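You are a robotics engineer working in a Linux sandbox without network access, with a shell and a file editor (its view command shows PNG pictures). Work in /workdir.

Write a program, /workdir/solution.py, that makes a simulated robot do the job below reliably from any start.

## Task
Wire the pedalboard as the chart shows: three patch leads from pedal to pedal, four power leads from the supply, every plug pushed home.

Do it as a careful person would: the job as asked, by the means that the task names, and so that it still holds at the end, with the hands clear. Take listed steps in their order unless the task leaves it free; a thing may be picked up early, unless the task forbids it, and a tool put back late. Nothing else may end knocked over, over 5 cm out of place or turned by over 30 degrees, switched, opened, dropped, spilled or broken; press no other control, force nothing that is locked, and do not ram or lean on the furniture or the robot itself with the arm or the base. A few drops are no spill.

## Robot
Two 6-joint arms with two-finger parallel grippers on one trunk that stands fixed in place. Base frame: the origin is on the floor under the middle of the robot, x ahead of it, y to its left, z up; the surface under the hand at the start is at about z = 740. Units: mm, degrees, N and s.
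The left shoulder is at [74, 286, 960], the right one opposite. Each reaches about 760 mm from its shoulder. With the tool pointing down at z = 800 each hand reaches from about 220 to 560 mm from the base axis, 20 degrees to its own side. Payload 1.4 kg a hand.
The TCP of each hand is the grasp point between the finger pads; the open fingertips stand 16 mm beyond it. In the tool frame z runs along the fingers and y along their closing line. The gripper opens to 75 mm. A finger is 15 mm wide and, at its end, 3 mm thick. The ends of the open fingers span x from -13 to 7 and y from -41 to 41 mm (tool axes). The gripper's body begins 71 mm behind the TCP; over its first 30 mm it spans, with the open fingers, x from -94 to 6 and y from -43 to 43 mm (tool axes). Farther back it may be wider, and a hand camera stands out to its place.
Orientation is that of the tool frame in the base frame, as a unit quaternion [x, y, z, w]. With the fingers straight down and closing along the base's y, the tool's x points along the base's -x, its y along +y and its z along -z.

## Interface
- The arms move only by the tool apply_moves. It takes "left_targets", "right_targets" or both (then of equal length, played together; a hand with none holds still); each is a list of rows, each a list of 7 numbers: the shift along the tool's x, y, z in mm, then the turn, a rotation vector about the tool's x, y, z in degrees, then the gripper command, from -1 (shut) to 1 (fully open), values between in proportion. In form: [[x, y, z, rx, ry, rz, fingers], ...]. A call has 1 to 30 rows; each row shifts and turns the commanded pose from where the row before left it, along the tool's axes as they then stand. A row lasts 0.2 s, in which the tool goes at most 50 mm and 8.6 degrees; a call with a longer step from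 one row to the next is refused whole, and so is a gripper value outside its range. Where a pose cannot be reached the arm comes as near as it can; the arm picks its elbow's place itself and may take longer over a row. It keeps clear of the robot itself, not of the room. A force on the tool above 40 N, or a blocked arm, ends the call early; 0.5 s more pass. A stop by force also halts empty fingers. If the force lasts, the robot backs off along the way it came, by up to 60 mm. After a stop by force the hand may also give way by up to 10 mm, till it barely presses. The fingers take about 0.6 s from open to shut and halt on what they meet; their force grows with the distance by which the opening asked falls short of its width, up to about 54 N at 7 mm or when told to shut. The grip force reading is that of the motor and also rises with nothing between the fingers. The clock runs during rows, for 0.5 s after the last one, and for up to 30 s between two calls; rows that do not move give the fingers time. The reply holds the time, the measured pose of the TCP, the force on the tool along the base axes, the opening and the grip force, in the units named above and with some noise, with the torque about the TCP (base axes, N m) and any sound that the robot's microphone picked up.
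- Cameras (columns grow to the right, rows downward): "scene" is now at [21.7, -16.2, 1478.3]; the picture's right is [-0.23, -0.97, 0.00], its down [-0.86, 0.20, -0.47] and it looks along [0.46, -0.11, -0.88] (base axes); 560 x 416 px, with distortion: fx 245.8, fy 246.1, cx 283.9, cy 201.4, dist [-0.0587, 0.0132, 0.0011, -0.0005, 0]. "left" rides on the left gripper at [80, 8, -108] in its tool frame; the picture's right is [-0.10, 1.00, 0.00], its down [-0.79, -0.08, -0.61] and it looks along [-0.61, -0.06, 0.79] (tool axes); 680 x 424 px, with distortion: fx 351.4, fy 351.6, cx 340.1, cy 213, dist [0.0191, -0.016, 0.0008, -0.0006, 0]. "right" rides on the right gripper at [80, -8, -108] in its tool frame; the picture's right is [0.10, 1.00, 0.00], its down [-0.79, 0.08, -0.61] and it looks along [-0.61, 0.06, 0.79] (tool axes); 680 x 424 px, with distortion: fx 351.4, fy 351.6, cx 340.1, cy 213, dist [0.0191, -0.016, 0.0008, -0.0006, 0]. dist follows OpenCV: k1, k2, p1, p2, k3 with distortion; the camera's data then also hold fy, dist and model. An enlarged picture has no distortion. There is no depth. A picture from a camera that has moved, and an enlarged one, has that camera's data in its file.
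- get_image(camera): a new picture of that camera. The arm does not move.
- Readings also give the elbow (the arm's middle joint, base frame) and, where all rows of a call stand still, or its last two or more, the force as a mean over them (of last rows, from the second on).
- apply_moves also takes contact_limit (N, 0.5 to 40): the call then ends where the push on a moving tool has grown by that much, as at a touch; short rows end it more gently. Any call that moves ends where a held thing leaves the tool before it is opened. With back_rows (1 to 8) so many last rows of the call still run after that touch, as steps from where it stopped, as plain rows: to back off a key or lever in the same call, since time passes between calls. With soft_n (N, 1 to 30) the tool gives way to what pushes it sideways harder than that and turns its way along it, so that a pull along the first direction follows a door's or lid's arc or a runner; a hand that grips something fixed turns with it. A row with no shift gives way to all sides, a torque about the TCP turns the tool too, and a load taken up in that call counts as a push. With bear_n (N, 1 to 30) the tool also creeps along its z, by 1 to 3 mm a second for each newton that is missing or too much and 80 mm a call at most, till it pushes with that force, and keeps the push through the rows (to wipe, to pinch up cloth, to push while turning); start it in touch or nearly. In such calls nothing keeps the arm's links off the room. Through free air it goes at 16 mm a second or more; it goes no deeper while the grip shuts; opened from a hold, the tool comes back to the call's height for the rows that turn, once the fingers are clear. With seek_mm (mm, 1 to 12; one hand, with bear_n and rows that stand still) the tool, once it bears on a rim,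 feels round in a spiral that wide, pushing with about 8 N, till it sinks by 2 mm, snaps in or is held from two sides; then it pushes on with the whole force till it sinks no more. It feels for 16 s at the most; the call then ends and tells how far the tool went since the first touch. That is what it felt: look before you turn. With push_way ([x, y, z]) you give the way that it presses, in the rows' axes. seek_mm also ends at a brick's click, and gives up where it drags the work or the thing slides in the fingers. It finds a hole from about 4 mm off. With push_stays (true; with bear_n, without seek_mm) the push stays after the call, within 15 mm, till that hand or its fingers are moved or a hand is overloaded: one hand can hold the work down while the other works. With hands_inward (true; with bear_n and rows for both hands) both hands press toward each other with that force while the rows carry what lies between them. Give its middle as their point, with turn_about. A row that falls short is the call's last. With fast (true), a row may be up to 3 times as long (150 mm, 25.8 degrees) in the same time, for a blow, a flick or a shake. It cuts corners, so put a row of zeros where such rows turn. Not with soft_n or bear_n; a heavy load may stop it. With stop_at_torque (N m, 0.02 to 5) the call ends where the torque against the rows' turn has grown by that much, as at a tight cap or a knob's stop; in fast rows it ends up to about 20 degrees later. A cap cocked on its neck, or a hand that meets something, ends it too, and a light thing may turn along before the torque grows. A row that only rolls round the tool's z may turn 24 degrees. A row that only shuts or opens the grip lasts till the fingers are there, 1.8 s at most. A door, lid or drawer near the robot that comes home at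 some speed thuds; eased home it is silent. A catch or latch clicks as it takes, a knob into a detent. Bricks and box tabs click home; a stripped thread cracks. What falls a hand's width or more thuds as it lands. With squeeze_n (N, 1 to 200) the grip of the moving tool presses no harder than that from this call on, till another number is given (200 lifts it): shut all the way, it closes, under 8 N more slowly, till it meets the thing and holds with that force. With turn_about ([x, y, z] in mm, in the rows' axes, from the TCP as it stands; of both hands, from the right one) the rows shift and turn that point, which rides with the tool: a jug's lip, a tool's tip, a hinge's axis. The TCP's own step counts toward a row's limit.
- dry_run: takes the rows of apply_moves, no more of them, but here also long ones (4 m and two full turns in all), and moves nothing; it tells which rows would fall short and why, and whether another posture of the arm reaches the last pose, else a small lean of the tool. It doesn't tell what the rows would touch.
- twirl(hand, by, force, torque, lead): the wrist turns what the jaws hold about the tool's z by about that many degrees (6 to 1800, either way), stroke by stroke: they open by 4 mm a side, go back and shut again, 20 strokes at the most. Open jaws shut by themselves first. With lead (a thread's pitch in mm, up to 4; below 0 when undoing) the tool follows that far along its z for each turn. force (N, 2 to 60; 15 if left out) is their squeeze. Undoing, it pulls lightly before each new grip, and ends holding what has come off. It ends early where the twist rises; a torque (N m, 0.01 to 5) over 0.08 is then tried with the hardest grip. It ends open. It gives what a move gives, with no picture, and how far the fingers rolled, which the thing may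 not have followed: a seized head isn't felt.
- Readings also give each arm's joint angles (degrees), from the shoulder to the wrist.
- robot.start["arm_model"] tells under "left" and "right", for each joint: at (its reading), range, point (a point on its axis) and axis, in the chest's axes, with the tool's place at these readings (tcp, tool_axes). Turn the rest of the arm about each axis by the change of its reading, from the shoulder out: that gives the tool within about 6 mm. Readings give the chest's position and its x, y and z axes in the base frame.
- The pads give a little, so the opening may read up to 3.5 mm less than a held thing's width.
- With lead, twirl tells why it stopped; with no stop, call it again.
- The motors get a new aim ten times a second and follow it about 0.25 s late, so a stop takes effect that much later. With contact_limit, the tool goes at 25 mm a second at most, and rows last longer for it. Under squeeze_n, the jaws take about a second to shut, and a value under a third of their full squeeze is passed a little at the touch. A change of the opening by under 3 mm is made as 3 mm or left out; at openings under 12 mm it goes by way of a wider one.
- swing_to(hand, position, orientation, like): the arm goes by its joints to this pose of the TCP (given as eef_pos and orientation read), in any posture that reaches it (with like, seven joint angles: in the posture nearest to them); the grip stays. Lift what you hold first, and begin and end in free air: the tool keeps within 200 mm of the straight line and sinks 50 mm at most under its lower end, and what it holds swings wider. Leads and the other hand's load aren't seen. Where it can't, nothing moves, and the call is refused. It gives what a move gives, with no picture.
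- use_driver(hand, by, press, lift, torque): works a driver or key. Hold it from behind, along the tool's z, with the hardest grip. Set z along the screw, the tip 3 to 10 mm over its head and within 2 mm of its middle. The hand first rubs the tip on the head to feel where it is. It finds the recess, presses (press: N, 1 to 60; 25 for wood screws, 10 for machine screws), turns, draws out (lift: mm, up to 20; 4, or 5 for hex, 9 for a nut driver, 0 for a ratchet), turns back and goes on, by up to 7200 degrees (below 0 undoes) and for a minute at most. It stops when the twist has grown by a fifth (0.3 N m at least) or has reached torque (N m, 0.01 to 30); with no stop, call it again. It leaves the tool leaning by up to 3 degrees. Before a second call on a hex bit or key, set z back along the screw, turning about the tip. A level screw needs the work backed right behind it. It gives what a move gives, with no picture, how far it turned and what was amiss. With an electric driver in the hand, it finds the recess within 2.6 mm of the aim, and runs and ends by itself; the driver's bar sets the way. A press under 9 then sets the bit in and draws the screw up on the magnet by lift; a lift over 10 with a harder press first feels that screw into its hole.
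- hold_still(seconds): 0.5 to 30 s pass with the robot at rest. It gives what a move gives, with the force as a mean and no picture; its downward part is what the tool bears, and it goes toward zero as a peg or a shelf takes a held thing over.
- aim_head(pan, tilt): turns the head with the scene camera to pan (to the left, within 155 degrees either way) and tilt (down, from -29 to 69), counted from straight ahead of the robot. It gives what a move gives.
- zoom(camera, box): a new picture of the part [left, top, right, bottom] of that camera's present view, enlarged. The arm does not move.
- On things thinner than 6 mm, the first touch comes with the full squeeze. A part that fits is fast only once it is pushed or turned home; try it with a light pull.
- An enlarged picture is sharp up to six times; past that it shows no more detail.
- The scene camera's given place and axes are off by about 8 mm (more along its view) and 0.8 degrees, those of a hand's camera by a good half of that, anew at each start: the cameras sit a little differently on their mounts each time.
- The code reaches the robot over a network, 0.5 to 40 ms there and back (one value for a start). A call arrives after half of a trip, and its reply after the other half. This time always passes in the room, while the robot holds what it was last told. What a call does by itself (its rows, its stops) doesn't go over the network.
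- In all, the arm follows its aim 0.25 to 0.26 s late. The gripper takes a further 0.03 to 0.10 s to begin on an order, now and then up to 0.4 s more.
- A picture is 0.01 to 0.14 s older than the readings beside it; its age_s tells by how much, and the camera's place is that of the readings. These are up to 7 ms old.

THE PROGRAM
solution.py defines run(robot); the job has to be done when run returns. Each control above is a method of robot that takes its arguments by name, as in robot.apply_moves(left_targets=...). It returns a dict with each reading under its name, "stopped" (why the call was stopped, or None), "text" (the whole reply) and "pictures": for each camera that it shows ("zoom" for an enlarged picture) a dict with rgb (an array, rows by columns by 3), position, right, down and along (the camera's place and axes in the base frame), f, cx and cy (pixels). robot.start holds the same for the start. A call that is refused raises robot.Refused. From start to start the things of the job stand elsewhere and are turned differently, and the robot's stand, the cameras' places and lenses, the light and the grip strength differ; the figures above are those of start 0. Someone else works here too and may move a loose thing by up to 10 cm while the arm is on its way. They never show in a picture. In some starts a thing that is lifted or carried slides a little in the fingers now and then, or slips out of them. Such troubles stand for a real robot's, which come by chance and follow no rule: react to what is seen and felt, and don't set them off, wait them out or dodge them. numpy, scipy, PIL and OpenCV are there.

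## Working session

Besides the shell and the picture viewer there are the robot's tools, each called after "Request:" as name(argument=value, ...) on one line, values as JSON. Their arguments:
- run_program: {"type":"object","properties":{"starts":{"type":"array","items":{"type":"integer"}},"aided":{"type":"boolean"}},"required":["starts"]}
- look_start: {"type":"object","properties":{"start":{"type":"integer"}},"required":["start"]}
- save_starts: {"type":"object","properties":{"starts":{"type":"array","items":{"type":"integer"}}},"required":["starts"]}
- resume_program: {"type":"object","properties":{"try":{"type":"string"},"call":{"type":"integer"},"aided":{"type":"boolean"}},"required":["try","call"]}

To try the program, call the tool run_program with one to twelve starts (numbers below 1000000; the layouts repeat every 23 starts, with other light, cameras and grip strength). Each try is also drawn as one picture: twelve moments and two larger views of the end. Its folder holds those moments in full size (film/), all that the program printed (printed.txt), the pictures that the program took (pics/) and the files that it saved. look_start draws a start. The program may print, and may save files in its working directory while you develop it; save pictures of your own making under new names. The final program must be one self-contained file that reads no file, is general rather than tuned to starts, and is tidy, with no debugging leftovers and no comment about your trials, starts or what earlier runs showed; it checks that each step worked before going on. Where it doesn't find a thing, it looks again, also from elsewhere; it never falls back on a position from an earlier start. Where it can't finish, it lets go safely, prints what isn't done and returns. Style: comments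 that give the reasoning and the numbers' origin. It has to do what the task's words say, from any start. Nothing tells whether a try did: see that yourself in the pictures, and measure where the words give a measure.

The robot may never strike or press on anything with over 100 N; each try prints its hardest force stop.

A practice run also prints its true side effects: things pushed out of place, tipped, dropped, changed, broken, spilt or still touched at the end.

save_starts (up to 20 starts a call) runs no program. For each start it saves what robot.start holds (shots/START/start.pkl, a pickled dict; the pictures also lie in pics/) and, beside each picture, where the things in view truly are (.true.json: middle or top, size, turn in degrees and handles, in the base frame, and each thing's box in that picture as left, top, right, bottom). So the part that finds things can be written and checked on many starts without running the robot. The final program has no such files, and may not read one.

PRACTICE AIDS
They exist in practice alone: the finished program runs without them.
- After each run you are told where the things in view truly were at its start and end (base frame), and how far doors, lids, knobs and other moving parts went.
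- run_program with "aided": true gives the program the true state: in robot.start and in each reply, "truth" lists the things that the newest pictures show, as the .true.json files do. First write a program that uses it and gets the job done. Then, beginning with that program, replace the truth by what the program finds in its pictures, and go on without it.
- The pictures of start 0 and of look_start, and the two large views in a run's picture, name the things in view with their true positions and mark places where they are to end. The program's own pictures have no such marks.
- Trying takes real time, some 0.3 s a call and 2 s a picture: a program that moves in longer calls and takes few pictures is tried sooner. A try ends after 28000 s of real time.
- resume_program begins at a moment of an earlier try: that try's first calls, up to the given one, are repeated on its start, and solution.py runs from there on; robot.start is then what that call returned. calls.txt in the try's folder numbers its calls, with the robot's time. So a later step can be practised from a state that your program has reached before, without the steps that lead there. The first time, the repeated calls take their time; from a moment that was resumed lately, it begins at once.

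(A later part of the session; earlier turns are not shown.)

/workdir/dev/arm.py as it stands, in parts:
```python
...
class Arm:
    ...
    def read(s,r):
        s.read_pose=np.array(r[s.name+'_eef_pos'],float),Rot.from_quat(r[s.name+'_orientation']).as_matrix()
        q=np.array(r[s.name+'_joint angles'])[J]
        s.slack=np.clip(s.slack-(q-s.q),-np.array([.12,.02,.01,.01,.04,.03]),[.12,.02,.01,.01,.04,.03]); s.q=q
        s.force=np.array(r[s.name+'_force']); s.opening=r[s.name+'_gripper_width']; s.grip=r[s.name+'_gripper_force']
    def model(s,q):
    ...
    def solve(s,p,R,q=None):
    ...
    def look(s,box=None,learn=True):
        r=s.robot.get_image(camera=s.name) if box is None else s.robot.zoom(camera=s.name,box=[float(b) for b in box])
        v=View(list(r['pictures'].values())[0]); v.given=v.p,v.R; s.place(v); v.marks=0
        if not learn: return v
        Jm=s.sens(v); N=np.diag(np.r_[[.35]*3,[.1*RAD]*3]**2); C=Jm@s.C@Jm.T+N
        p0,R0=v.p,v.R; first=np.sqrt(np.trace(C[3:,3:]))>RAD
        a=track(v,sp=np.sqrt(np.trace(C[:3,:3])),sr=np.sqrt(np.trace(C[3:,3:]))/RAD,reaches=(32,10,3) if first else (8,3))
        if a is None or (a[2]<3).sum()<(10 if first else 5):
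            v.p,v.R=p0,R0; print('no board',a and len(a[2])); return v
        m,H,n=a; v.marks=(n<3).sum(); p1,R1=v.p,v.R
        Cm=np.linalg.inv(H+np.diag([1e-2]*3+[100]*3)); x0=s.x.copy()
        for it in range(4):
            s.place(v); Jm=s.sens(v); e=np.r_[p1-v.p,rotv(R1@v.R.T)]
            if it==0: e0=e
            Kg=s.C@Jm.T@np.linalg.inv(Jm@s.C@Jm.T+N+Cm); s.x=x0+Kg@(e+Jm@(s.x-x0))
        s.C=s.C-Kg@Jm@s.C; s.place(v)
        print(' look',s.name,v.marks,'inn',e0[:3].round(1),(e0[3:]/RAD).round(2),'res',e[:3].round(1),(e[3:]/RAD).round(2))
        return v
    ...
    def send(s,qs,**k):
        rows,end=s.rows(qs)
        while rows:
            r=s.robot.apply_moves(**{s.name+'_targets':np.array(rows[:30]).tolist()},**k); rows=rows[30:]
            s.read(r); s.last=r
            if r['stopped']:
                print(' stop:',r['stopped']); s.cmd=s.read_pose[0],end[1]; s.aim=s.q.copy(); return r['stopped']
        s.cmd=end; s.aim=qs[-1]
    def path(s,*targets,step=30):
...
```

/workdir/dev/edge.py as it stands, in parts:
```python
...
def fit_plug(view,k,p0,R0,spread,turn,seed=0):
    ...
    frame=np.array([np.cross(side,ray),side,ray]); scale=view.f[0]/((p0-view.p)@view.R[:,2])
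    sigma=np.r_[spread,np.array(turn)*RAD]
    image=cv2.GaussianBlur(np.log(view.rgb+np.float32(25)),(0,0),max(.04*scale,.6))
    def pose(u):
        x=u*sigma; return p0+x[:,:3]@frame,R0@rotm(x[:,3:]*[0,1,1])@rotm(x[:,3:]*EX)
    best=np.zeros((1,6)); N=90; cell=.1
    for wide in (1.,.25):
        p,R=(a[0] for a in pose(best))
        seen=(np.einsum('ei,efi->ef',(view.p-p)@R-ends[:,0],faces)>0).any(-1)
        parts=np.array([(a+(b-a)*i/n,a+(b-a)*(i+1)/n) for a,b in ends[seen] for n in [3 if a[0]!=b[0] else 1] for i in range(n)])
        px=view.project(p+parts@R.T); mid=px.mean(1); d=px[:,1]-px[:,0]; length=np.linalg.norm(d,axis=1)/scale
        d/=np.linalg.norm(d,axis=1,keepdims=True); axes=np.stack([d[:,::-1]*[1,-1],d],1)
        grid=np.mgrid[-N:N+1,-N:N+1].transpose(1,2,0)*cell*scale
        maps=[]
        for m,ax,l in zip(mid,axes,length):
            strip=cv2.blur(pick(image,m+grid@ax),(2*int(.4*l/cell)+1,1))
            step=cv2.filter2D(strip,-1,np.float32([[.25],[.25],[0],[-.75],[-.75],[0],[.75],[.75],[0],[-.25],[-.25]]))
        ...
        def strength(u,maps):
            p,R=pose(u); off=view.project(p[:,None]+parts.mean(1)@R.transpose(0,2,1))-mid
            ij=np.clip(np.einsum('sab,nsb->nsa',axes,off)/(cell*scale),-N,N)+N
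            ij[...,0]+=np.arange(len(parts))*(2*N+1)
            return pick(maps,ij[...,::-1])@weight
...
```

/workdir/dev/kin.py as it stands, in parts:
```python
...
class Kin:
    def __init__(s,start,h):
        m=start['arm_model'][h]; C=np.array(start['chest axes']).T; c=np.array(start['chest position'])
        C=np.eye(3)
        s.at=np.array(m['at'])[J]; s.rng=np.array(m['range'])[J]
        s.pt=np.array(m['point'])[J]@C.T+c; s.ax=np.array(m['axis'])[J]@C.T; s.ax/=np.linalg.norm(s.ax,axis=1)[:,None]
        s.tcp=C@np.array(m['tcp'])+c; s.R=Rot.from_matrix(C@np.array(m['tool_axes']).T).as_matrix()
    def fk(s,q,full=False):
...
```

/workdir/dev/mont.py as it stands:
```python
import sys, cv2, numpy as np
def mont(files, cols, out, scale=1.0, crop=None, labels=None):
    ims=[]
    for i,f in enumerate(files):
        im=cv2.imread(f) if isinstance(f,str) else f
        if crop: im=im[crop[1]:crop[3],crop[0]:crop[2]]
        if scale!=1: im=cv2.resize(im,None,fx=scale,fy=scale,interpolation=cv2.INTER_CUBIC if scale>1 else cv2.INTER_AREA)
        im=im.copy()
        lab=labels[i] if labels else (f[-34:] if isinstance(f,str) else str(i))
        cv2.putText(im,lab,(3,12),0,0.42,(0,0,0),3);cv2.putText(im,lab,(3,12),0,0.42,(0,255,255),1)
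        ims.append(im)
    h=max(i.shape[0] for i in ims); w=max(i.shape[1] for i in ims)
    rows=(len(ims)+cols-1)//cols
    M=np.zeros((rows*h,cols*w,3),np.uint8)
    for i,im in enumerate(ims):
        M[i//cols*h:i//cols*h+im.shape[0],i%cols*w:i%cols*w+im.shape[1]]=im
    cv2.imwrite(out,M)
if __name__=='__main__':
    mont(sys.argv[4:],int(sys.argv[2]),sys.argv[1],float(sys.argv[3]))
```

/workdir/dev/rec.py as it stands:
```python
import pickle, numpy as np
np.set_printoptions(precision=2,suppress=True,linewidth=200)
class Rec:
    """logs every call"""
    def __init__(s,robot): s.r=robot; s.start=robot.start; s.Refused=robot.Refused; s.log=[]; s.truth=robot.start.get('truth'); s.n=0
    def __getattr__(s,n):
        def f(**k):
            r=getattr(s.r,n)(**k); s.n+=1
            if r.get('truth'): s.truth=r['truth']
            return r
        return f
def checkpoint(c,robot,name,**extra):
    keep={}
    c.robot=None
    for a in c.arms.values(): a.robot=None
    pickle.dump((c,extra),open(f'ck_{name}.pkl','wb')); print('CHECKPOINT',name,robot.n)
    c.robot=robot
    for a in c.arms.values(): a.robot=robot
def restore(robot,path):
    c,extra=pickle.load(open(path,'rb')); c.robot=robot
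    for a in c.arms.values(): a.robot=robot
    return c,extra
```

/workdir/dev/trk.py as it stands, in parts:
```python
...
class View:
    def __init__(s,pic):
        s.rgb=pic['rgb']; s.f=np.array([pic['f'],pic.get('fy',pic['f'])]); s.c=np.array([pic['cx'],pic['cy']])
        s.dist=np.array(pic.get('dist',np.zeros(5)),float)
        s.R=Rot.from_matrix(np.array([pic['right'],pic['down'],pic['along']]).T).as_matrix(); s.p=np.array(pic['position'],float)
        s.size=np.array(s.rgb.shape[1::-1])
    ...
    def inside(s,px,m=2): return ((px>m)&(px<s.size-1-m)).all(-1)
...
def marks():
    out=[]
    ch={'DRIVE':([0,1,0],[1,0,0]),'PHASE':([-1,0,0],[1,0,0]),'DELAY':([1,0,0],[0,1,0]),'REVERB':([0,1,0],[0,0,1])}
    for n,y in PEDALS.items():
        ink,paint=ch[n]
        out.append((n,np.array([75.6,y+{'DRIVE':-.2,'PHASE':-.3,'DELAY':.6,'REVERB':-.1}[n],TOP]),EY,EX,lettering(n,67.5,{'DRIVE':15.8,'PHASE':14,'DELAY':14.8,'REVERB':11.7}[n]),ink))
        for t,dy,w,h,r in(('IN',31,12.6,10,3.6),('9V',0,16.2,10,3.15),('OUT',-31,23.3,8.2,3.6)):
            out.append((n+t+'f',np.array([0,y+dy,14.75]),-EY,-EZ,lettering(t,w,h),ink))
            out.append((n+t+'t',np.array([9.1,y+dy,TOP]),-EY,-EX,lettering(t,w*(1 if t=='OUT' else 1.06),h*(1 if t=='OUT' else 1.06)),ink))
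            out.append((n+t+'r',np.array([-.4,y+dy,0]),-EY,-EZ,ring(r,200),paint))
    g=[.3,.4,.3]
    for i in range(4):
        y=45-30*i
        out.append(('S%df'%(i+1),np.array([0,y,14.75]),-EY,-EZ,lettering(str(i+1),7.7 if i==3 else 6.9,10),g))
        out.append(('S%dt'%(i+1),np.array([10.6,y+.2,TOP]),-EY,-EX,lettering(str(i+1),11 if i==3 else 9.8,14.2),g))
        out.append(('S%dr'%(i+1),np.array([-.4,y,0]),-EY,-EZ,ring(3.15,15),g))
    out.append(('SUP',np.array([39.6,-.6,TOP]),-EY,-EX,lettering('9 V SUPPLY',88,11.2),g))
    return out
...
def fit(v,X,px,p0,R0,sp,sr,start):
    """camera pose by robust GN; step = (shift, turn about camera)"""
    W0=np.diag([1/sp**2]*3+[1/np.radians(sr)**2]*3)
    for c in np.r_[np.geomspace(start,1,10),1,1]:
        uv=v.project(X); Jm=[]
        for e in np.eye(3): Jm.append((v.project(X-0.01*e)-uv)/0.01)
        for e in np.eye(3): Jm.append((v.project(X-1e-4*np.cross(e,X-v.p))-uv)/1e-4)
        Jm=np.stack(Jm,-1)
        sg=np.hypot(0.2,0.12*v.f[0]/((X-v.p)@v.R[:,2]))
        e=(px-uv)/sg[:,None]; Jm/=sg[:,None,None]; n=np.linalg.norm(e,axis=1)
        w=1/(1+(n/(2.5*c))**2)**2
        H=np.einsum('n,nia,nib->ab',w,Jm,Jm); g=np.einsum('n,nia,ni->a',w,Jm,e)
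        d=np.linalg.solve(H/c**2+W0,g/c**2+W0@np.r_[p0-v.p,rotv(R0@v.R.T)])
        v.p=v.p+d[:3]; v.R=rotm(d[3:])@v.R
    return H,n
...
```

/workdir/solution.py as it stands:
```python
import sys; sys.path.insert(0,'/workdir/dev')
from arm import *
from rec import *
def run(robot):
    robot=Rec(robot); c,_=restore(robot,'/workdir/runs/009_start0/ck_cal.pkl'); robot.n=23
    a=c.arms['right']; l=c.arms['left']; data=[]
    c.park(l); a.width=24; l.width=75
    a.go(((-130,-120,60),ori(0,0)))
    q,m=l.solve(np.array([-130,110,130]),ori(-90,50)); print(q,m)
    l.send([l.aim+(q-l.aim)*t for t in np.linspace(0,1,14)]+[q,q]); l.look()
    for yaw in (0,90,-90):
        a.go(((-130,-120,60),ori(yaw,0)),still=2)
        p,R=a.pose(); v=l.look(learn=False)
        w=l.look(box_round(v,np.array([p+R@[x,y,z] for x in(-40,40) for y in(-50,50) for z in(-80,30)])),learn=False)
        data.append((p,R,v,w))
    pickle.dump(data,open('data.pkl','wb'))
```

View /workdir/dev/m1.png

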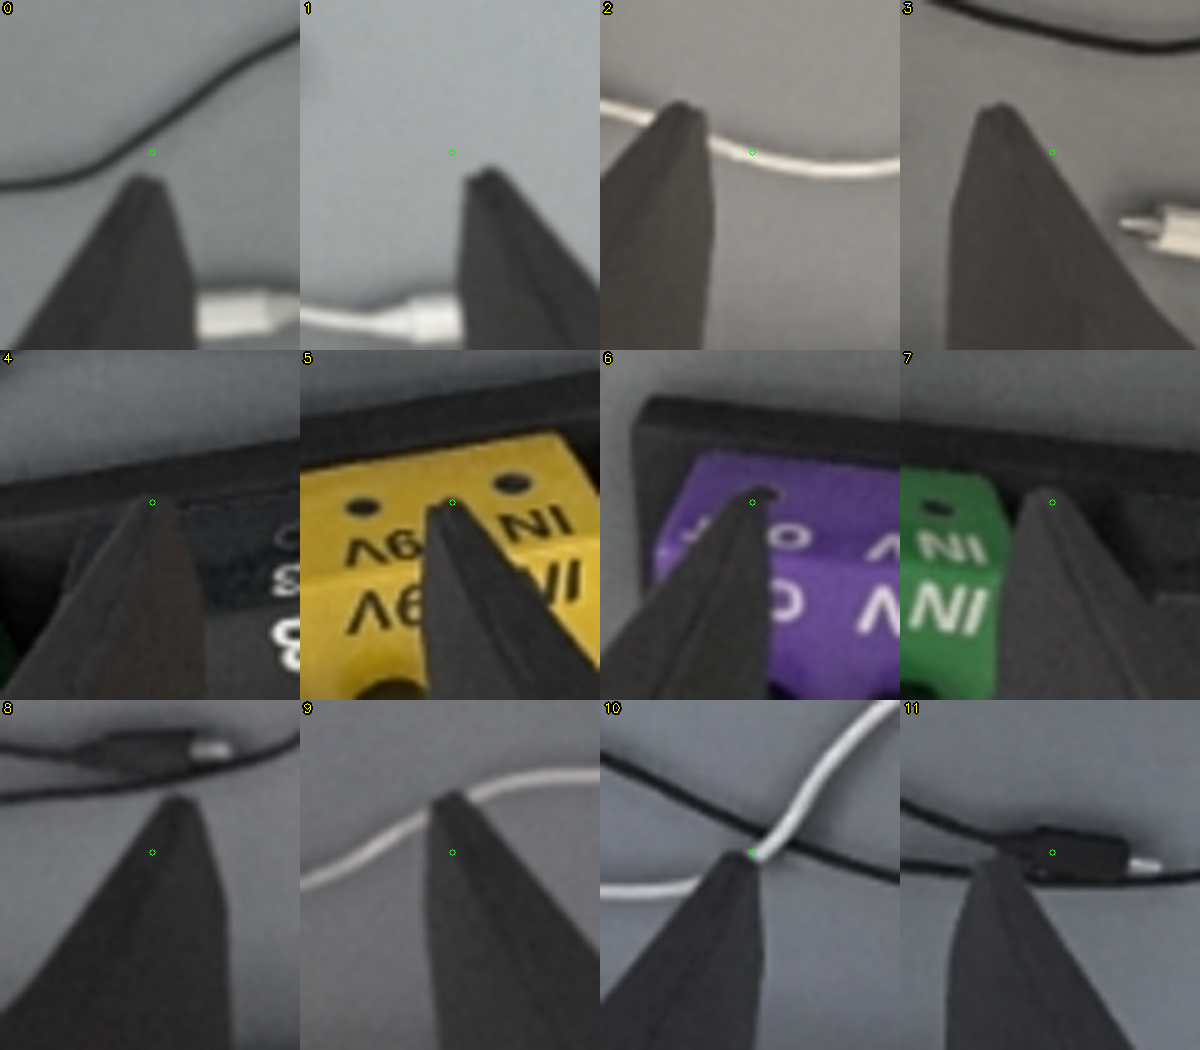

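```bash
cd /workdir && cat > dev/p1.py <<'E'
"""Wires the pedalboard: first the three patch leads, then the four power leads.

The lettering on the pedals ties the three cameras and both arms to the board. The scene camera
finds the leads; a hand camera then measures one plug, on the table and again between the fingers,
and the hand pushes it into its socket until it snaps. After each plug the table is looked over
anew, so a plug that has slipped, rolled or been moved is simply taken from where it now lies.

Lengths are mm, angles degrees, forces N. Unless said otherwise places are in the board's frame:
origin in the middle of the row of sockets, x into the sockets, y to the left, z up. A heading is
the way a pin or a hand points, seen from above; 0 is into the sockets.
"""
from collections import namedtuple
import copy

import cv2
import numpy as np
from PIL import Image, ImageDraw, ImageFont
from scipy.spatial.transform import Rotation
import dbg  #DBG

# ---------------------------------------------------------------------------------------------
# The job and its things. Sizes are measured on the parts in enlarged pictures.

PEDALS = {'DRIVE': 243., 'PHASE': 137., 'DELAY': -137., 'REVERB': -243.}   # y of their middles
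JACKS = {'IN': 31., '9V': 0., 'OUT': -31.}                                  # y from a pedal's middle
SOCKETS = {f'{pedal} {jack}': y + dy for pedal, y in PEDALS.items() for jack, dy in JACKS.items()}
SOCKETS.update({f'supply {n}': 75. - 30 * n for n in (1, 2, 3, 4)})
TOP = 23.05          # the tops of the pedals and of the supply
TABLE = -41.
SOCKET_HEIGHT = 781.  # base frame: the surface at 740, less TABLE

# The chart behind the board, each line with the colour of the lead that is cut to its length.
Line = namedtuple('Line', 'colour left right')
CHART = [Line('orange', 'DRIVE OUT', 'PHASE IN'), Line('blue', 'PHASE OUT', 'DELAY IN'),
         Line('orange', 'DELAY OUT', 'REVERB IN'),
         Line('black', 'DRIVE 9V', 'supply 1'), Line('white', 'PHASE 9V', 'supply 2'),
         Line('white', 'supply 3', 'DELAY 9V'), Line('black', 'supply 4', 'REVERB 9V')]

# A plug is a pin, an eight-sided body and a strain relief. The pads take it `grip` behind the
# body's front: far enough back for the fingers to stay 3 mm off the pedal when it is home.
Kind = namedtuple('Kind', 'width body relief pin grip')
PATCH = Kind(13., 28., 8., 30., 16.5)
POWER = Kind(10., 21., 9., 9.5, 14.)
KIND = {'orange': PATCH, 'blue': PATCH, 'white': POWER, 'black': POWER}
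CABLE = {'orange': 150., 'blue': 312., 'white': 189., 'black': 281.}      # from relief to relief

Plug = namedtuple('Plug', 'middle heading score')     # middle of the body; score 1.2 if all is seen
Lead = namedtuple('Lead', 'colour plugs socket course')   # loose plugs; the socket that holds the rest


class Miss(Exception):
    """A step didn't work. The job goes on from a fresh look at the table."""


# ---------------------------------------------------------------------------------------------
# Geometry. All of it takes stacks of values as well as single ones.

RAD = np.pi / 180
EX, EY, EZ = np.eye(3)


def norm(v):
    return np.linalg.norm(v, axis=-1)


def wrap(angle):
    return (angle + 180) % 360 - 180


def ramp(x, low, high):
    return np.clip((x - low) / (high - low), 0, 1)


def towards(heading):
    return np.stack([np.cos(heading * RAD), np.sin(heading * RAD), np.zeros(np.shape(heading))], -1)


def bearing(v):
    return np.arctan2(v[..., 1], v[..., 0]) / RAD


def rotm(v):
    """Rotation vector (radians) to matrix."""
    v = np.array(v, float)
    return Rotation.from_rotvec(v.reshape(-1, 3)).as_matrix().reshape(v.shape[:-1] + (3, 3))


def rotv(R):
    return Rotation.from_matrix(np.array(R).reshape(-1, 3, 3)).as_rotvec().reshape(R.shape[:-1])


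def about(axis, angle):
    return rotm(np.multiply.outer(angle, axis) * RAD)


def back(R):
    return np.swapaxes(R, -1, -2)


def apply(R, v):
    return (R @ np.asarray(v)[..., None])[..., 0]


def posture(heading, tilt=30., roll=0.):
    """Tool axes. Tilted by 30 degrees the fingers' slanting front edge stands nearly upright, clear
    of the pedals, and the hand camera sees plug and socket together."""
    return about(EZ, heading) @ about(EX, roll) @ about(EY, -tilt) @ np.diag([-1., 1, -1])


def heading_of(R):
    return bearing(np.cross(R[..., 1], EZ))


def corners(xs, ys, zs):
    return np.array([(x, y, z) for x in xs for y in ys for z in zs], float)


# ---------------------------------------------------------------------------------------------
# Pictures, and where a camera stands as told by the board's lettering.

def pick(image, px):
    """The image's values at any array of (column, row)."""
    flat = np.float32(px).reshape(-1, 2)
    block = np.zeros((len(flat) // 1000 + 1, 1000, 2), np.float32)   # remap wants a plane of places
    block.reshape(-1, 2)[:len(flat)] = flat
    out = cv2.remap(image, block, None, cv2.INTER_LINEAR, borderMode=cv2.BORDER_REPLICATE)
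    return out.reshape(-1, *image.shape[2:])[:len(flat)].reshape(px.shape[:-1] + image.shape[2:])


class View:
    """A picture with its lens, and the camera's place p and axes R in the frame of the moment."""

    def __init__(self, reply):
        picture, = reply['pictures'].values()
        self.rgb = picture['rgb']
        self.size = np.array(self.rgb.shape[1::-1])
        self.f = np.array([picture['f'], picture.get('fy', picture['f'])])
        self.centre = np.array([picture['cx'], picture['cy']])
        self.dist = np.array(picture.get('dist', np.zeros(5)), float)
        self.p = np.array(picture['position'], float)
        self.R = rotm(rotv(np.array([picture['right'], picture['down'], picture['along']]).T))

    def at(self, p, R):
        view = copy.copy(self)
        view.p, view.R = p, R
        return view

    def project(self, X):
        X = (X - self.p) @ self.R
        x, y = (np.clip(X[..., i] / np.maximum(X[..., 2], 1e-3), -1.7, 1.7) for i in (0, 1))
        if self.dist.any():
            k1, k2, p1, p2, k3 = self.dist
            r = x * x + y * y
            k = 1 + r * (k1 + r * (k2 + r * k3))
            x, y = x * k + 2 * p1 * x * y + p2 * (r + 2 * x * x), y * k + p1 * (r + 2 * y * y) + 2 * p2 * x * y
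        return np.stack([x, y], -1) * self.f + self.centre

    def shows(self, X, border=0):
        px = self.project(X)
        return ((px > border) & (px < self.size - 1 - border)).all(-1)

    def colours(self, X):
        return pick(self.rgb, self.project(X))

    def drop(self, X, z):
        """X, moved along the line of sight to the height z."""
        return self.p + (X - self.p) * ((z - self.p[2]) / (X[..., 2] - self.p[2]))[..., None]

    def box(self, X):
        px = self.project(X)
        low = np.clip(px.min(0), 0, self.size - 20)
        return [*map(float, low), *map(float, np.clip(px.max(0), low + 20, self.size))]


FINE = 3    # pixels per mm of the marks' patterns
Mark = namedtuple('Mark', 'middle right down pattern channel small')


def lettering(text, width, height):
    sheet = Image.new('L', (900, 160))
    pen = ImageDraw.Draw(sheet)
    pen.text((20, 20), text, 255, ImageFont.load_default(100), stroke_width=2)
    if text == '1':     # the supply's 1 has a foot, that of the built-in font has none
        left, _, right, bottom = sheet.getbbox()
        pen.rectangle((left, bottom - 11, right + 16, bottom - 1), 255)
    size = round(width * FINE), round(height * FINE)
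    ink = cv2.resize(np.float32(sheet.crop(sheet.getbbox())), size, interpolation=cv2.INTER_AREA)
    return cv2.GaussianBlur(np.pad(ink, 2 * FINE), (0, 0), 1.)


def socket_ring(radius, face):
    r = np.hypot(*np.mgrid[-7 * FINE:7 * FINE + 1, -7 * FINE:7 * FINE + 1]) / FINE
    return cv2.GaussianBlur(np.float32(np.where(r < radius, 0, np.where(r < radius + .7, 150, face))), (0, 0), 1.)


def board_marks():
    """All that is printed on the board, and its sockets, each with the colour channel that shows
    it best against its paint: red, yellow (with black letters), green, violet and black."""
    marks = []

    def add(middle, right, down, pattern, channel, small=False):
        marks.append(Mark(np.array(middle, float), right, down, pattern, np.float32(channel), small))

    for name, dy, height, ink, paint in (('DRIVE', -.2, 15.8, EY, EX), ('PHASE', -.3, 14, -EX, EX),
                                         ('DELAY', .6, 14.8, EX, EY), ('REVERB', -.1, 11.7, EY, EZ)):
        add((75.6, PEDALS[name] + dy, TOP), EY, EX, lettering(name, 67.5, height), ink)
        for jack, w, h, on_top, radius in (('IN', 12.6, 10, 1.06, 3.6), ('9V', 16.2, 10, 1.06, 3.15),
                                           ('OUT', 23.3, 8.2, 1, 3.6)):
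            y = SOCKETS[f'{name} {jack}']
            add((0, y, 14.75), -EY, -EZ, lettering(jack, w, h), ink)
            add((9.1, y, TOP), -EY, -EX, lettering(jack, w * on_top, h * on_top), ink)
            add((-.4, y, 0), -EY, -EZ, socket_ring(radius, 200), paint, True)
    grey = .3, .4, .3
    for n in '1234':
        y = SOCKETS[f'supply {n}']
        add((0, y, 14.75), -EY, -EZ, lettering(n, 7.7 if n == '4' else 6.9, 10), grey)
        add((10.6, y + .2, TOP), -EY, -EX, lettering(n, 11 if n == '4' else 9.8, 14.2), grey)
        add((-.4, y, 0), -EY, -EZ, socket_ring(3.15, 15), grey, True)
    add((39.6, -.6, TOP), -EY, -EX, lettering('9 V SUPPLY', 88, 11.2), grey)
    return marks


MARKS = board_marks()


def find_marks(view, reach):
    """The marks that show within `reach` mm of where the view expects them: their places on the
    board, and the points in their planes where they seem to be."""
    def vertex(before, at, after):
        return .5 * (before - after) / min(before - 2 * at + after, -1e-9)

    found = []
    for mark in MARKS:
        sight = (mark.middle - view.p) / norm(mark.middle - view.p)
        facing = sight @ np.cross(mark.right, mark.down) > .2
        # The rings are alike and 30 mm apart, so a wide search would mix them up.
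        if not facing or not view.shows(mark.middle, -reach) or (mark.small and reach > 15):
            continue
        m = int(reach * FINE)
        h, w = mark.pattern.shape
        i, j = np.mgrid[-m:h + m, -m:w + m]
        X = mark.middle + ((j - (w - 1) / 2)[..., None] * mark.right + (i - (h - 1) / 2)[..., None] * mark.down) / FINE
        match = cv2.matchTemplate(view.colours(X).astype(np.float32) @ mark.channel, mark.pattern, cv2.TM_CCOEFF_NORMED)
        i, j = np.unravel_index(match.argmax(), match.shape)
        if match[i, j] > .62 and 0 < i < 2 * m and 0 < j < 2 * m and view.shows(X[i:i + h:h - 1, j:j + w:w - 1]).all():
            shift = ((j - m + vertex(*match[i, j - 1:j + 2])) * mark.right
                     + (i - m + vertex(*match[i - 1:i + 2, j])) * mark.down)
            found.append((mark.middle, mark.middle + shift / FINE))
    return np.array(found).reshape(-1, 2, 3).transpose(1, 0, 2)


def resect(view, spread, turn, reaches):
    """Moves the view to where the marks fit, from within about `spread` mm and `turn` degrees.
    Gives the new view, how many marks agree, and the information matrix of its shift and turn."""
    given, prior = view, np.diag(np.repeat([spread, turn * RAD], 3) ** -2.)
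    for reach in reaches:
        X, seen = find_marks(view, reach)
        if len(X) < 3:
            return given, 0, None
        px = view.project(seen)
        for slack in np.r_[np.geomspace(2 * reach, 1, 10), 1, 1]:    # wrong matches lose weight by and by
            now = view.project(X)
            slopes = np.stack([(view.project(X - .01 * e) - now) / .01 for e in np.eye(3)]
                              + [(view.project(X - 1e-4 * np.cross(e, X - view.p)) - now) / 1e-4 for e in np.eye(3)], -1)
            # A mark is good to 0.2 pixels and to the 0.12 mm of its measured place.
            noise = np.hypot(.2, .12 * view.f[0] / ((X - view.p) @ view.R[:, 2]))[:, None]
            error, slopes = (px - now) / noise, slopes / noise[..., None]
            weight = (1 + (norm(error) / (2.5 * slack)) ** 2) ** -2 / slack ** 2
            info = np.einsum('n,nia,nib->ab', weight, slopes, slopes)
            pull = prior @ np.r_[given.p - view.p, rotv(given.R @ view.R.T)]
            step = np.linalg.solve(info + prior, np.einsum('n,nia,ni->a', weight, slopes, error) + pull)
            view = view.at(view.p + step[:3], rotm(step[3:]) @ view.R)
    return view, (norm(error) < 3).sum(), info


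def board_shift(views, reach):
    """How the board has slid on the table, seen by cameras whose places are known: (shift, turn),
    or None if too few marks agree."""
    X, seen = [], []
    for view in views:
        a, b = find_marks(view, reach)
        X.append(a[:, :2] @ [1, 1j])
        seen.append(view.drop(b, a[:, 2])[:, :2] @ [1, 1j])
    X, seen = np.concatenate(X), np.concatenate(seen)
    if len(X) < 6:
        return None
    error = np.abs(seen - X)
    for slack in np.geomspace(reach, .4, 8):
        weight = (1 + (error / slack) ** 2) ** -2
        a, b = weight @ X / weight.sum(), weight @ seen / weight.sum()
        turn = np.angle(weight @ ((seen - b) * np.conj(X - a)))
        shift = b - a * np.exp(1j * turn)
        error = np.abs(seen - shift - X * np.exp(1j * turn))
    return (np.array([shift.real, shift.imag, 0]), turn / RAD) if (error < .8).sum() >= 6 else None


def find_board(view):
    """The board's origin and axes in the base frame, roughly, from the row of four painted tops;
    and the share of that paint which is seen."""
    x, y = np.mgrid[250:900:4, -600:600:4]
    tops = np.dstack([x, y, np.full(x.shape, SOCKET_HEIGHT + TOP)])
    hsv = cv2.cvtColor(view.colours(tops), cv2.COLOR_RGB2HSV_FULL).astype(float)
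    paints = [cv2.blur(np.float32((np.abs(wrap(hsv[..., 0] * 360 / 256 - hue)) < within) & (hsv[..., 1] > vivid)), (22, 28))
              for hue, within, vivid in ((0, 14, 110), (46, 14, 110), (132, 35, 70), (262, 28, 70))]
    best = -1, None, None
    for turn in np.arange(-40., 41):
        c, s, _ = towards(turn) / 4
        share = sum(cv2.warpAffine(paint, np.array([[1, 0, -dy * c], [0, 1, dy * s]]), paint.shape[::-1])
                    for paint, dy in zip(paints, PEDALS.values())) / 4
        i = np.unravel_index(share.argmax(), share.shape)
        if share[i] > best[0]:
            best = share[i], tops[i], about(EZ, turn)
    share, middle, axes = best
    return middle - axes @ [52, 0, TOP], axes, share


# ---------------------------------------------------------------------------------------------
# Finding plugs and cables.

class Plan:
    """A piece of the table as from straight above, a pixel a mm, at the height of a lying plug's
    axis; with a mask (0 to 1) for each colour of lead."""
    HEIGHT = TABLE + 5.5

    def __init__(self, views, low, high):
        self.low = np.round(low[:2])
        x, y = np.mgrid[self.low[0]:high[0], self.low[1]:high[1]]
        X = np.dstack([x, y, np.full(x.shape, self.HEIGHT)])
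        self.rgb = views[0].colours(X)
        for view in views[1:]:
            self.rgb = np.where(view.shows(X, 2)[..., None], view.colours(X), self.rgb)
        # Colours are taken as log ratios to the ground around, which removes light, cast and
        # shade. On the grey table orange is 1.5 redder than blue, blue is -1.1, white is 0.45
        # lighter and black 1.1 darker; the ramps reach about halfway there.
        ground = np.log(cv2.medianBlur(self.rgb, 45) + np.float32(4))
        ratio = np.log(self.rgb + np.float32(4)) - ground
        tone, warmth, level = ratio.mean(2), ratio[..., 0] - ratio[..., 2], ground.mean(2)
        plain = ramp(np.abs(warmth), .6, .35)
        dark_ground = np.minimum(level - np.percentile(level, 65) + .35, 0)   # grey isn't white there
        self.masks = {'orange': ramp(warmth, .5, 1), 'blue': ramp(-warmth, .35, .75),
                      'white': ramp(tone + dark_ground, .08, .3) * plain, 'black': ramp(-tone, .35, .8) * plain}
        self.ridges = {colour: cv2.GaussianBlur(mask, (0, 0), .8) for colour, mask in self.masks.items()}

    def read(self, image, X):
        return pick(image, (X[..., :2] - self.low)[..., ::-1])

    def plugs(self, colour):
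        """Whatever may be a plug of this colour, the best first. A body is full of the colour and
        has none beside it or ahead; a cable goes on from its rear."""
        kind, mask = KIND[colour], self.masks[colour]
        l, w = kind.body / 2, kind.width / 2
        spots, weights = [], []
        for start, end, across, weight in ((1 - l, l - 1, np.linspace(1 - w, w - 1, 4), 1),
                                           (-l, l, (-w - 3.5, -w - 1.5, w + 1.5, w + 3.5), -.6),
                                           (l + 1.5, l + 5, (.5 - w, 1.5 - w, w - 1.5, w - .5), -.4),
                                           (-l - 10, -l - 5, (-w - .5, w + .5), -.2),
                                           (-l - 12, -l - 1, (0,), .2)):
            spots.append(corners(np.linspace(start, end, int((end - start) / 3) + 2), across, (0,)))
            weights += [weight / len(spots[-1])] * len(spots[-1])
        spots = np.concatenate(spots)

        def fit(X, heading):
            return self.read(mask, X[..., None, :] + spots @ back(about(EZ, heading))) @ weights

        X = np.argwhere(cv2.blur(mask, (7, 7))[::2, ::2] > .72) * 2 + self.low
        X, headings = np.c_[X, np.full(len(X), self.HEIGHT)], np.arange(0., 360, 10)
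        scores, guesses = fit(X[:, None], headings), []
        while scores.size and scores.max() > .55 and len(guesses) < 30:
            i, j = np.unravel_index(scores.argmax(), scores.shape)
            near = np.mgrid[-2:2.1:.5, -2:2.1:.5, -9:9.1:1.5].reshape(3, -1).T
            score = fit(X[i] + near * [1, 1, 0], headings[j] + near[:, 2])
            best = np.average(near, 0, np.exp((score - score.max()) / .015))
            plug = Plug(X[i] + best * [1, 1, 0], wrap(headings[j] + best[2]), score.max())
            scores[np.ix_(norm(X - plug.middle) < kind.width, np.abs(wrap(headings - plug.heading)) < 120)] = 0
            # Front and rear look much alike; 30 mm of cable tell them apart.
            gaps = self.follow(colour, root(kind, plug), plug.heading + 180, 30)[-1].cost[0]
            guesses.append((plug.score - .03 * gaps, plug))
        plugs = []
        for worth, plug in sorted(guesses, key=lambda guess: -guess[0]):
            offsets = [np.abs((plug.middle - other.middle) @ about(EZ, other.heading)) for other in plugs]
            if worth > .5 and not any(along < kind.body and across < .7 * kind.width for along, across, _ in offsets):
                plugs.append(plug)
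        return plugs

    Step = namedtuple('Step', 'place heading cost parent')

    def follow(self, colour, place, heading, length):
        """The 400 cheapest ways that a cable may take from here, in steps of 3 mm. Bends and steps
        off its colour cost, so it runs straight on under or across another cable."""
        turns = np.arange(-12., 13, 4)
        steps = [self.Step(np.array([place]), np.array([heading]), np.zeros(1), np.zeros(1, int))]
        for _ in range(int(length / 3)):
            last = steps[-1]
            parent, turn = np.repeat(np.arange(len(last.cost)), len(turns)), np.tile(turns, len(last.cost))
            heading = last.heading[parent] + turn
            place = last.place[parent] + 3 * towards(heading)
            cost = last.cost[parent] + (turn / 20) ** 2 + ramp(self.read(self.ridges[colour], place), .85, .1)
            order = np.argsort(cost)
            alike = np.round(np.c_[place[:, :2] / 1.2, heading % 360 / 8]) @ [1e6, 1e2, 1]
            keep = order[np.sort(np.unique(alike[order], return_index=True)[1])][:400]
            steps.append(self.Step(place[keep], heading[keep], cost[keep], parent[keep]))
        return steps

    @staticmethod
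    def join(steps, colour, plug):
        """What it costs to take this plug for the far end of the cable in `steps`, and its course.
        A true lead costs under 10, or some 30 where much of it is hidden."""
        end = root(KIND[colour], plug)
        costs = [step.cost + (norm(step.place - end) / 2.5) ** 2 + (wrap(step.heading - plug.heading) / 20) ** 2
                 + ((3 * n - CABLE[colour]) / 15) ** 2 for n, step in enumerate(steps)]
        n = int(np.argmin([cost.min() for cost in costs]))
        i, course = costs[n].argmin(), []
        for step in steps[n::-1]:
            course.append(step.place[i])
            i = step.parent[i]
        return costs[n].min() + 30 * max(1.05 - plug.score, 0), np.array(course[::-1])


def root(kind, plug):
    """Where the cable leaves a plug."""
    return plug.middle - towards(plug.heading) * (kind.body / 2 + kind.relief - 2)


def body_edges(kind):
    """The 24 edges of a plug's body (x along the pin), and the normals of the two faces at each."""
    def around(angles):
        return np.roll(towards(angles), 1, -1)

    angles = np.arange(8) * 45.
    corner = around(angles + 22.5) * kind.width / 2 / np.cos(22.5 * RAD)
    following, half, cap, face = np.roll(corner, -1, 0), EX * kind.body / 2, np.tile(EX, (8, 1)), around(angles + 45)
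    ends = np.stack([np.r_[corner + half, corner + half, corner - half],
                     np.r_[corner - half, following + half, following - half]], 1)
    return ends, np.stack([np.r_[around(angles), cap, -cap], np.r_[face, face, face]], 1)


def fit_plug(view, kind, middle, axes, spread, turn):
    """Fits the body's edges to an enlarged picture; its known size gives the distance. `spread` is
    how far it may be off (lengthwise in the picture, across, along the sight) and `turn` how far
    turned (roll, pitch, yaw). Gives its middle and axes, and the edges' mean strength."""
    edges, normals = body_edges(kind)
    sight = (middle - view.p) / norm(middle - view.p)
    across = np.cross(sight, axes[:, 0]) / norm(np.cross(sight, axes[:, 0]))
    ways = np.array([np.cross(across, sight), across, sight])
    sigma = np.r_[spread, np.array(turn) * RAD]
    scale = view.f[0] / ((middle - view.p) @ view.R[:, 2])        # pixels per mm
    image = cv2.GaussianBlur(np.log(view.rgb + np.float32(25)), (0, 0), max(.04 * scale, .6))
    # This filter answers to a step and not to a slope, so soft shadows don't draw the fit.
    sharp = np.float32([.25, .25, 0, -.75, -.75, 0, .75, .75, 0, -.25, -.25])[:, None]
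    n, cell = 90, .1 * scale                                      # each edge is sought 9 mm around
    grid = np.mgrid[-n:n + 1, -n:n + 1].transpose(1, 2, 0) * cell
    rng = np.random.default_rng(0)

    def pose(u):
        x = u * sigma
        return middle + x[:, :3] @ ways, axes @ rotm(x[:, 3:] * [0, 1, 1]) @ rotm(x[:, 3:] * EX)

    def strength(u, maps):
        p, R = pose(u)
        off = view.project(p[:, None] + pieces.mean(1) @ back(R)) - centres
        at = np.clip(np.einsum('sab,nsb->nsa', frames, off) / cell, -n, n) + n
        at[..., 0] += np.arange(len(pieces)) * (2 * n + 1)
        return pick(maps, at[..., ::-1]) @ weights / weights.sum()

    best = np.zeros((1, 6))
    for width, reaches in ((1., (6, 4, 3, 2, 1, 0)), (.25, (3, 2, 1, 0))):
        (p,), (R,) = pose(best)
        seen = (np.einsum('ei,efi->ef', (view.p - p) @ R - edges[:, 0], normals) > 0).any(1)
        pieces = np.array([(a + (b - a) * i / parts, a + (b - a) * (i + 1) / parts) for a, b in edges[seen]
                           for parts in [3 if a[0] != b[0] else 1] for i in range(parts)])
        px = view.project(p + pieces @ R.T)
        centres, lengths = px.mean(1), norm(px[:, 1] - px[:, 0]) + 1e-6
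        along = (px[:, 1] - px[:, 0]) / lengths[:, None]
        frames = np.stack([along[:, ::-1] * [1, -1], along], 1)
        weights = lengths * np.where(pieces[:, 0, 0] != pieces[:, 1, 0], .6, 1)
        # For each piece of edge, a map of how strongly an edge of its length and slant shows.
        maps = np.concatenate([np.log1p(norm(cv2.filter2D(cv2.blur(
            pick(image, centre + grid @ frame), (2 * int(.4 * length / cell) + 1, 1)), -1, sharp)) / .03)
            for centre, frame, length in zip(centres, frames, lengths)])
        u = best + width * np.r_[np.zeros((1, 6)), rng.normal(size=(int(12000 * width), 6))]
        for reach in reaches:     # breed the best poses, on edges that are widened less and less
            widened = cv2.dilate(maps, np.ones((2 * reach + 1, 1)))
            widened = cv2.GaussianBlur(widened, (1, 0), 0, sigmaY=.5 + reach / 2) if reach else maps
            jitter = np.minimum(.03 * (1 + reach) / (sigma * [1, 1, .2, 5, 12, 12]), .5)
            for _ in range(3):
                top = u[np.argsort(.012 * (u ** 2).sum(1) - strength(u, widened))[:30 + 30 * reach]]
                a, b, c = top[rng.integers(len(top), size=(3, 500 + 300 * reach))]
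                u = np.r_[top, a + rng.uniform(0, .6, (len(a), 1)) * (b - c) + jitter * rng.normal(size=a.shape)]
        best = top[:5].mean(0)[None]
    (p,), (R,) = pose(best)
    dbg.fit(view, kind, middle, axes, spread, turn, p, R, strength(best, maps)[0])  #DBG
    return p, R, strength(best, maps)[0]


def find_fingertips(views, expected):
    """The tips of the open fingers, near the two expected pixels. The fingers are what stays dark
    in pictures from several places."""
    light = np.max([view.rgb.mean(2) / np.median(view.rgb) for view in views], 0).astype(np.float32)
    tips = []
    for px, inward in zip(expected, (1, -1)):
        near = np.mgrid[-36:36:.25, -36:36:.25].transpose(2, 1, 0)
        patch = pick(light, px + near)
        dark = ramp(patch, *np.percentile(patch, [55, 5]))
        # A tip is 5 pixels wide; its flanks spread by 35 degrees outside and 15 inside.
        down, across = np.mgrid[-5:9.1:.25, -11:11.1:.25]
        wedge = (down > 0) & (across * inward > -2.5 - .7 * down) & (across * inward < 2.5 + .27 * down)
        match = cv2.matchTemplate(np.float32(dark > .6), np.float32(wedge), cv2.TM_SQDIFF)
        i, j = np.unravel_index(match.argmin(), match.shape)
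        if match[i, j] > .12 * wedge.size:
            return None
        tips.append(px + near[i + 20, j + 44])
    return np.array(tips)

E
```

```text
(no output)
```

```bash
cd /workdir && cat > dev/p2.py <<'E'

# ---------------------------------------------------------------------------------------------
# An arm: where it truly is, and how to bring it somewhere.

class Arm:
    JOINTS = [0, 1, 3, 4, 5, 6]       # of the seven readings; the third joint is fixed
    # The joints give way like springs; these figures come from the readings under known loads.
    STIFFNESS = np.array([80, 80, 80, 10, 10, 10]) * RAD    # N m per degree, from aim to reading
    FLEX = np.array([0, 0, 0, .3, .7, 0])                   # degrees per N m that no reading shows
    FRICTION = np.array([.25, .38, .2, .3, .3, .25])        # degrees by which a joint stops short
    DROOP = np.array([0, .1, -.15, 0, 0, 0])                # and by which it rests off its aim
    PLAY = np.array([.12, .02, .01, .01, .04, .03])         # backlash, degrees either way
    # What differs from start to start, with its spread: the six joints' zeros, the camera's shift
    # and turn on its mount, the arm's shift and turn against the board, and the wrist's two flexes.
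    SPREAD = np.r_[1, .8, .8, 2.5, 2.5, 3, [4.5] * 3, [.4] * 3, [12] * 3, .3, .4, 1.5, .15, .4]

    def __init__(self, robot, board, name):
        self.robot, self.board, self.name = robot, board, name
        self.side = 1 if name == 'left' else -1
        model, chest = robot.start['arm_model'][name], np.array(robot.start['chest position'])
        self.zero, self.limits, points, axes = (np.array(model[key])[self.JOINTS] for key in ('at', 'range', 'point', 'axis'))
        self.points, self.axes = points + chest, axes / norm(axes)[:, None]
        self.tcp, self.tool = model['tcp'] + chest, rotm(rotv(np.array(model['tool_axes']).T))
        self.errors, self.doubt = np.zeros(20), np.diag(self.SPREAD ** 2)
        self.errors[18:] = .3, .9
        self.q, self.play = self.zero, np.zeros(6)
        self.read(robot.start)
        self.commanded, self.aim, self.width = self.reading, self.q, 75.

    def read(self, reply):
        self.reply = reply
        self.reading = (np.array(reply[self.name + '_eef_pos'], float),
                        Rotation.from_quat(reply[self.name + '_orientation']).as_matrix())
        q = np.array(reply[self.name + '_joint angles'])[self.JOINTS]
        self.q, self.play = q, np.clip(self.play - (q - self.q), -self.PLAY, self.PLAY)
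        self.opening = reply[self.name + '_gripper_width']

    def chain(self, q):
        """As the robot reckons it, in the base frame: TCP, tool axes, the joints' points and axes."""
        turns = rotm(self.axes * ((q - self.zero) * RAD)[..., None])
        R, shift, points, axes = np.broadcast_to(np.eye(3), q.shape[:-1] + (3, 3)), 0, [], []
        for i in range(6):
            points.append(R @ self.points[i] + shift)
            axes.append(R @ self.axes[i])
            R = R @ turns[..., i, :, :]
            shift = points[-1] - R @ self.points[i]
        return R @ self.tcp + shift, R @ self.tool, np.stack(points, -2), np.stack(axes, -2)

    def load(self, q):
        """The torque (N m) of the hand's 1.3 kg on the fourth and fifth joints."""
        _, R, points, axes = self.chain(q)
        centre = (.35 * points[..., 4, :] + .95 * points[..., 5, :] + 30 * R[..., 2]) / 1.3
        return (np.cross(centre[..., None, :] - points[..., 3:5, :], -1.3 * 9.81e-3 * EZ) * axes[..., 3:5, :]).sum(-1)

    def model(self, q):
        """The same as `chain`, but as it truly is, and in the board's frame."""
        true = q + self.errors[:6]
        true[..., 3:5] += self.load(q) * self.errors[18:]
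        p, R, points, axes = self.chain(true)
        turn = self.board.turn.T @ rotm(self.errors[15:18] * RAD) @ self.board.axes.T
        shift = (self.errors[12:15] - self.board.shift) @ self.board.turn - turn @ self.board.origin
        return p @ turn.T + shift, turn @ R, points @ turn.T + shift, axes @ turn.T

    def pose(self, pushing=False):
        """Where the tool is. The joints read to 0.1 degrees only; the TCP's reading is finer."""
        flex = self.FLEX * self.STIFFNESS * (self.aim - self.q) if pushing else 0
        p, R = self.model(self.q + self.play - flex)[:2]
        p0, R0 = self.chain(self.q)[:2]
        return p + R @ R0.T @ (self.reading[0] - p0), R

    def solve(self, p, R, q=None):
        """Joint angles for tool poses, and the degrees left to the nearest limit (-99: out of reach)."""
        p = np.broadcast_to(p, np.broadcast_shapes(np.shape(p), R.shape[:-1]))
        if q is None:
            azimuth = bearing(p - self.model(self.q)[2][0])
            q = np.stack(np.broadcast_arrays(-self.side * azimuth, 30, 100, 40, 90,
                                             self.side * wrap(heading_of(R) - azimuth)), -1)
        q = np.array(np.broadcast_to(q, p.shape[:-1] + (6,)), float)
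        for _ in range(16):
            at, Q, points, axes = self.model(q)
            error = np.concatenate([p - at, 200 * rotv(R @ back(Q))], -1)    # a turn counts at 200 mm
            if norm(error).max() < .03:
                break
            slopes = np.concatenate([np.cross(axes, at[..., None, :] - points), 200 * axes], -1)
            step = np.linalg.solve(slopes @ back(slopes) + 25 * np.eye(6), slopes @ error[..., None])[..., 0] / RAD
            q += step / np.maximum(np.abs(step).max(-1, keepdims=True) / 20, 1)
            q[..., 2] = np.maximum(q[..., 2], 5)      # the elbow stays bent the one way
        return q, np.where(norm(error) < .5, self.margin(q), -99)

    def margin(self, q):
        return np.minimum(q - self.limits[:, 0], self.limits[:, 1] - q).min(-1)

    # Seeing. Each picture of the board corrects the errors, as in a Kalman filter.

    def picture(self, box=None):
        """A picture whose camera pose is the one given with it, in the tool's frame."""
        view = View(self.robot.zoom(camera=self.name, box=box) if box else self.robot.get_image(camera=self.name))
        R = self.chain(self.q)[1]
        return view.at((view.p - self.reading[0]) @ R, R.T @ view.R)

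    def in_tool(self, picture, errors=None):
        errors = self.errors if errors is None else errors
        turn = rotm(errors[9:12] * RAD)
        return picture.at(turn @ picture.p + errors[6:9], turn @ picture.R)

    def in_room(self, picture):
        (p, R), view = self.pose(), self.in_tool(picture)
        return view.at(p + R @ view.p, R @ view.R)

    def zoom(self, X):
        """An enlarged picture round points of the tool's frame."""
        return self.picture(self.in_tool(self.wide).box(X))

    def slopes(self, view):
        """How each of the errors shifts and turns the camera."""
        def turning(axes, pivots):
            return np.hstack([np.cross(axes, view.p - pivots), axes]) * RAD

        def shifting(axes):
            return np.hstack([axes, 0 * axes])

        p, R, points, axes = self.model(self.q)
        joints, first = turning(axes, points), self.board.turn
        return np.vstack([joints, shifting(R.T), turning(R.T, p), shifting(first),
                          turning(first, (self.errors[12:15] - self.board.shift) @ first),
                          joints[3:5] * self.load(self.q)[:, None]]).T

    def learn(self, misfit, noise):
        """One update of the filter. `misfit` gives measured minus expected, and the latter's slopes."""
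        before = self.errors
        for _ in range(4):
            error, slopes = misfit()
            gain = self.doubt @ slopes.T @ np.linalg.inv(slopes @ self.doubt @ slopes.T + noise)
            self.errors = before + gain @ (error + slopes @ (self.errors - before))
        self.doubt = self.doubt - gain @ slopes @ self.doubt

    def look(self):
        """A whole picture, placed by the model; and placed by the board's marks (None if too few show)."""
        self.wide = self.picture()
        view = self.in_room(self.wide)
        noise = np.diag(np.repeat([.35, .1 * RAD], 3) ** 2)       # what the model leaves unexplained
        doubt = np.diag(self.slopes(view) @ self.doubt @ self.slopes(view).T + noise)
        spread, turn = np.sqrt(doubt[:3].sum()), np.sqrt(doubt[3:].sum()) / RAD
        seen, marks, info = resect(view, spread, turn, (32, 10, 3) if turn > 1 else (8, 3))
        if marks < (10 if turn > 1 else 5):
            dbg.log('  no marks', self.name, marks)  #DBG
            return view, None

        def misfit():
            now = self.in_room(self.wide)
            return np.r_[seen.p - now.p, rotv(seen.R @ now.R.T)], self.slopes(now)

        e0 = misfit()[0]  #DBG
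        self.learn(misfit, noise + np.linalg.inv(info + np.diag([.01] * 3 + [100] * 3)))
        dbg.log('  look', self.name, marks, e0[:3], e0[3:] / RAD, 'res', misfit()[0][:3])  #DBG
        return self.in_room(self.wide), seen

    def learn_fingertips(self, pictures):
        """The board shows where the camera is, the wide open fingers how it sits on the hand."""
        tips = corners((5,), (-39,  39), (16,))
        found = find_fingertips(pictures, self.in_tool(pictures[0]).project(tips))
        if found is None:
            return False

        def misfit():
            now = self.in_tool(pictures[0]).project(tips).ravel()
            moved = [self.in_tool(pictures[0], self.errors + .01 * e).project(tips).ravel() for e in np.eye(20)]
            return found.ravel() - now, (np.array(moved) - now).T / .01

        e0, x0 = misfit()[0], self.errors  #DBG
        self.learn(misfit, .5 ** 2 * np.eye(4))
        dbg.log('  tips', self.name, e0, misfit()[0], x0[6:9], self.errors[6:9], np.sqrt(np.diag(self.doubt))[6:9])  #DBG
        return True

    # Moving. Moves are planned in joint angles, so the arm's aim is known at all times.

    def rows(self, qs):
        rows, (p, R) = [], self.commanded
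        for p1, R1 in zip(*self.chain(np.array(qs))[:2]):
            turn = rotv(R.T @ R1)
            n = int(max(norm(p1 - p) / 49, norm(turn) / RAD / 8.5)) + 1      # a row's limits
            rows += [[*(p1 - p) @ R @ rotm(turn * i / n) / n, *turn / n / RAD, self.width / 37.5 - 1] for i in range(n)]
            p, R = p1, R1
        return np.array(rows).tolist(), (p, R)

    def send(self, qs):
        rows, end = self.rows(qs)
        for i in range(0, len(rows), 30):
            self.read(self.robot.apply_moves(**{self.name + '_targets': rows[i:i + 30]}))
            dbg.reply(self.reply)  #DBG
            if self.reply['stopped']:
                self.commanded, self.aim = self.reading, self.q
                if 'measured one' not in self.reply['text']:
                    self.regain()
                raise Miss(self.reply['stopped'])
        self.commanded, self.aim = end, qs[-1]

    def regain(self):
        """Sets the commanded pose to where the hand is, after a move that ended elsewhere."""
        here, q = self.reading, self.q
        try:
            self.read(self.robot.swing_to(hand=self.name, position=self.reply[self.name + '_eef_pos'],
                                          orientation=self.reply[self.name + '_orientation'],
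                                          like=self.reply[self.name + '_joint angles']))
        except self.robot.Refused as why:
            print(f'{self.name} arm: {why}')
        self.commanded, self.aim = here, q

    def arc(self, q0, q1, step=40):
        """From one posture to another by the joints."""
        (p0, p1), _, _, _ = self.model(np.array([q0, q1]))
        n = int(max(1.15 * norm(p1 - p0) / step, np.abs(q1 - q0).max() / 6)) + 1
        return list(np.linspace(q0, q1, n + 1)[1:])

    def line(self, q0, p1, R1, step=25):
        """From a posture to a pose in a straight line; by the joints where that would leave their range."""
        q1, margin = self.solve(p1, R1)
        if margin < 0:
            raise Miss(f'out of the {self.name} arm\'s reach')
        p0, R0 = self.model(q0)[:2]
        turn = wrap(heading_of(R1) - heading_of(R0))
        turn += 360 * np.round((self.turn(q0, q1) - turn) / 360)
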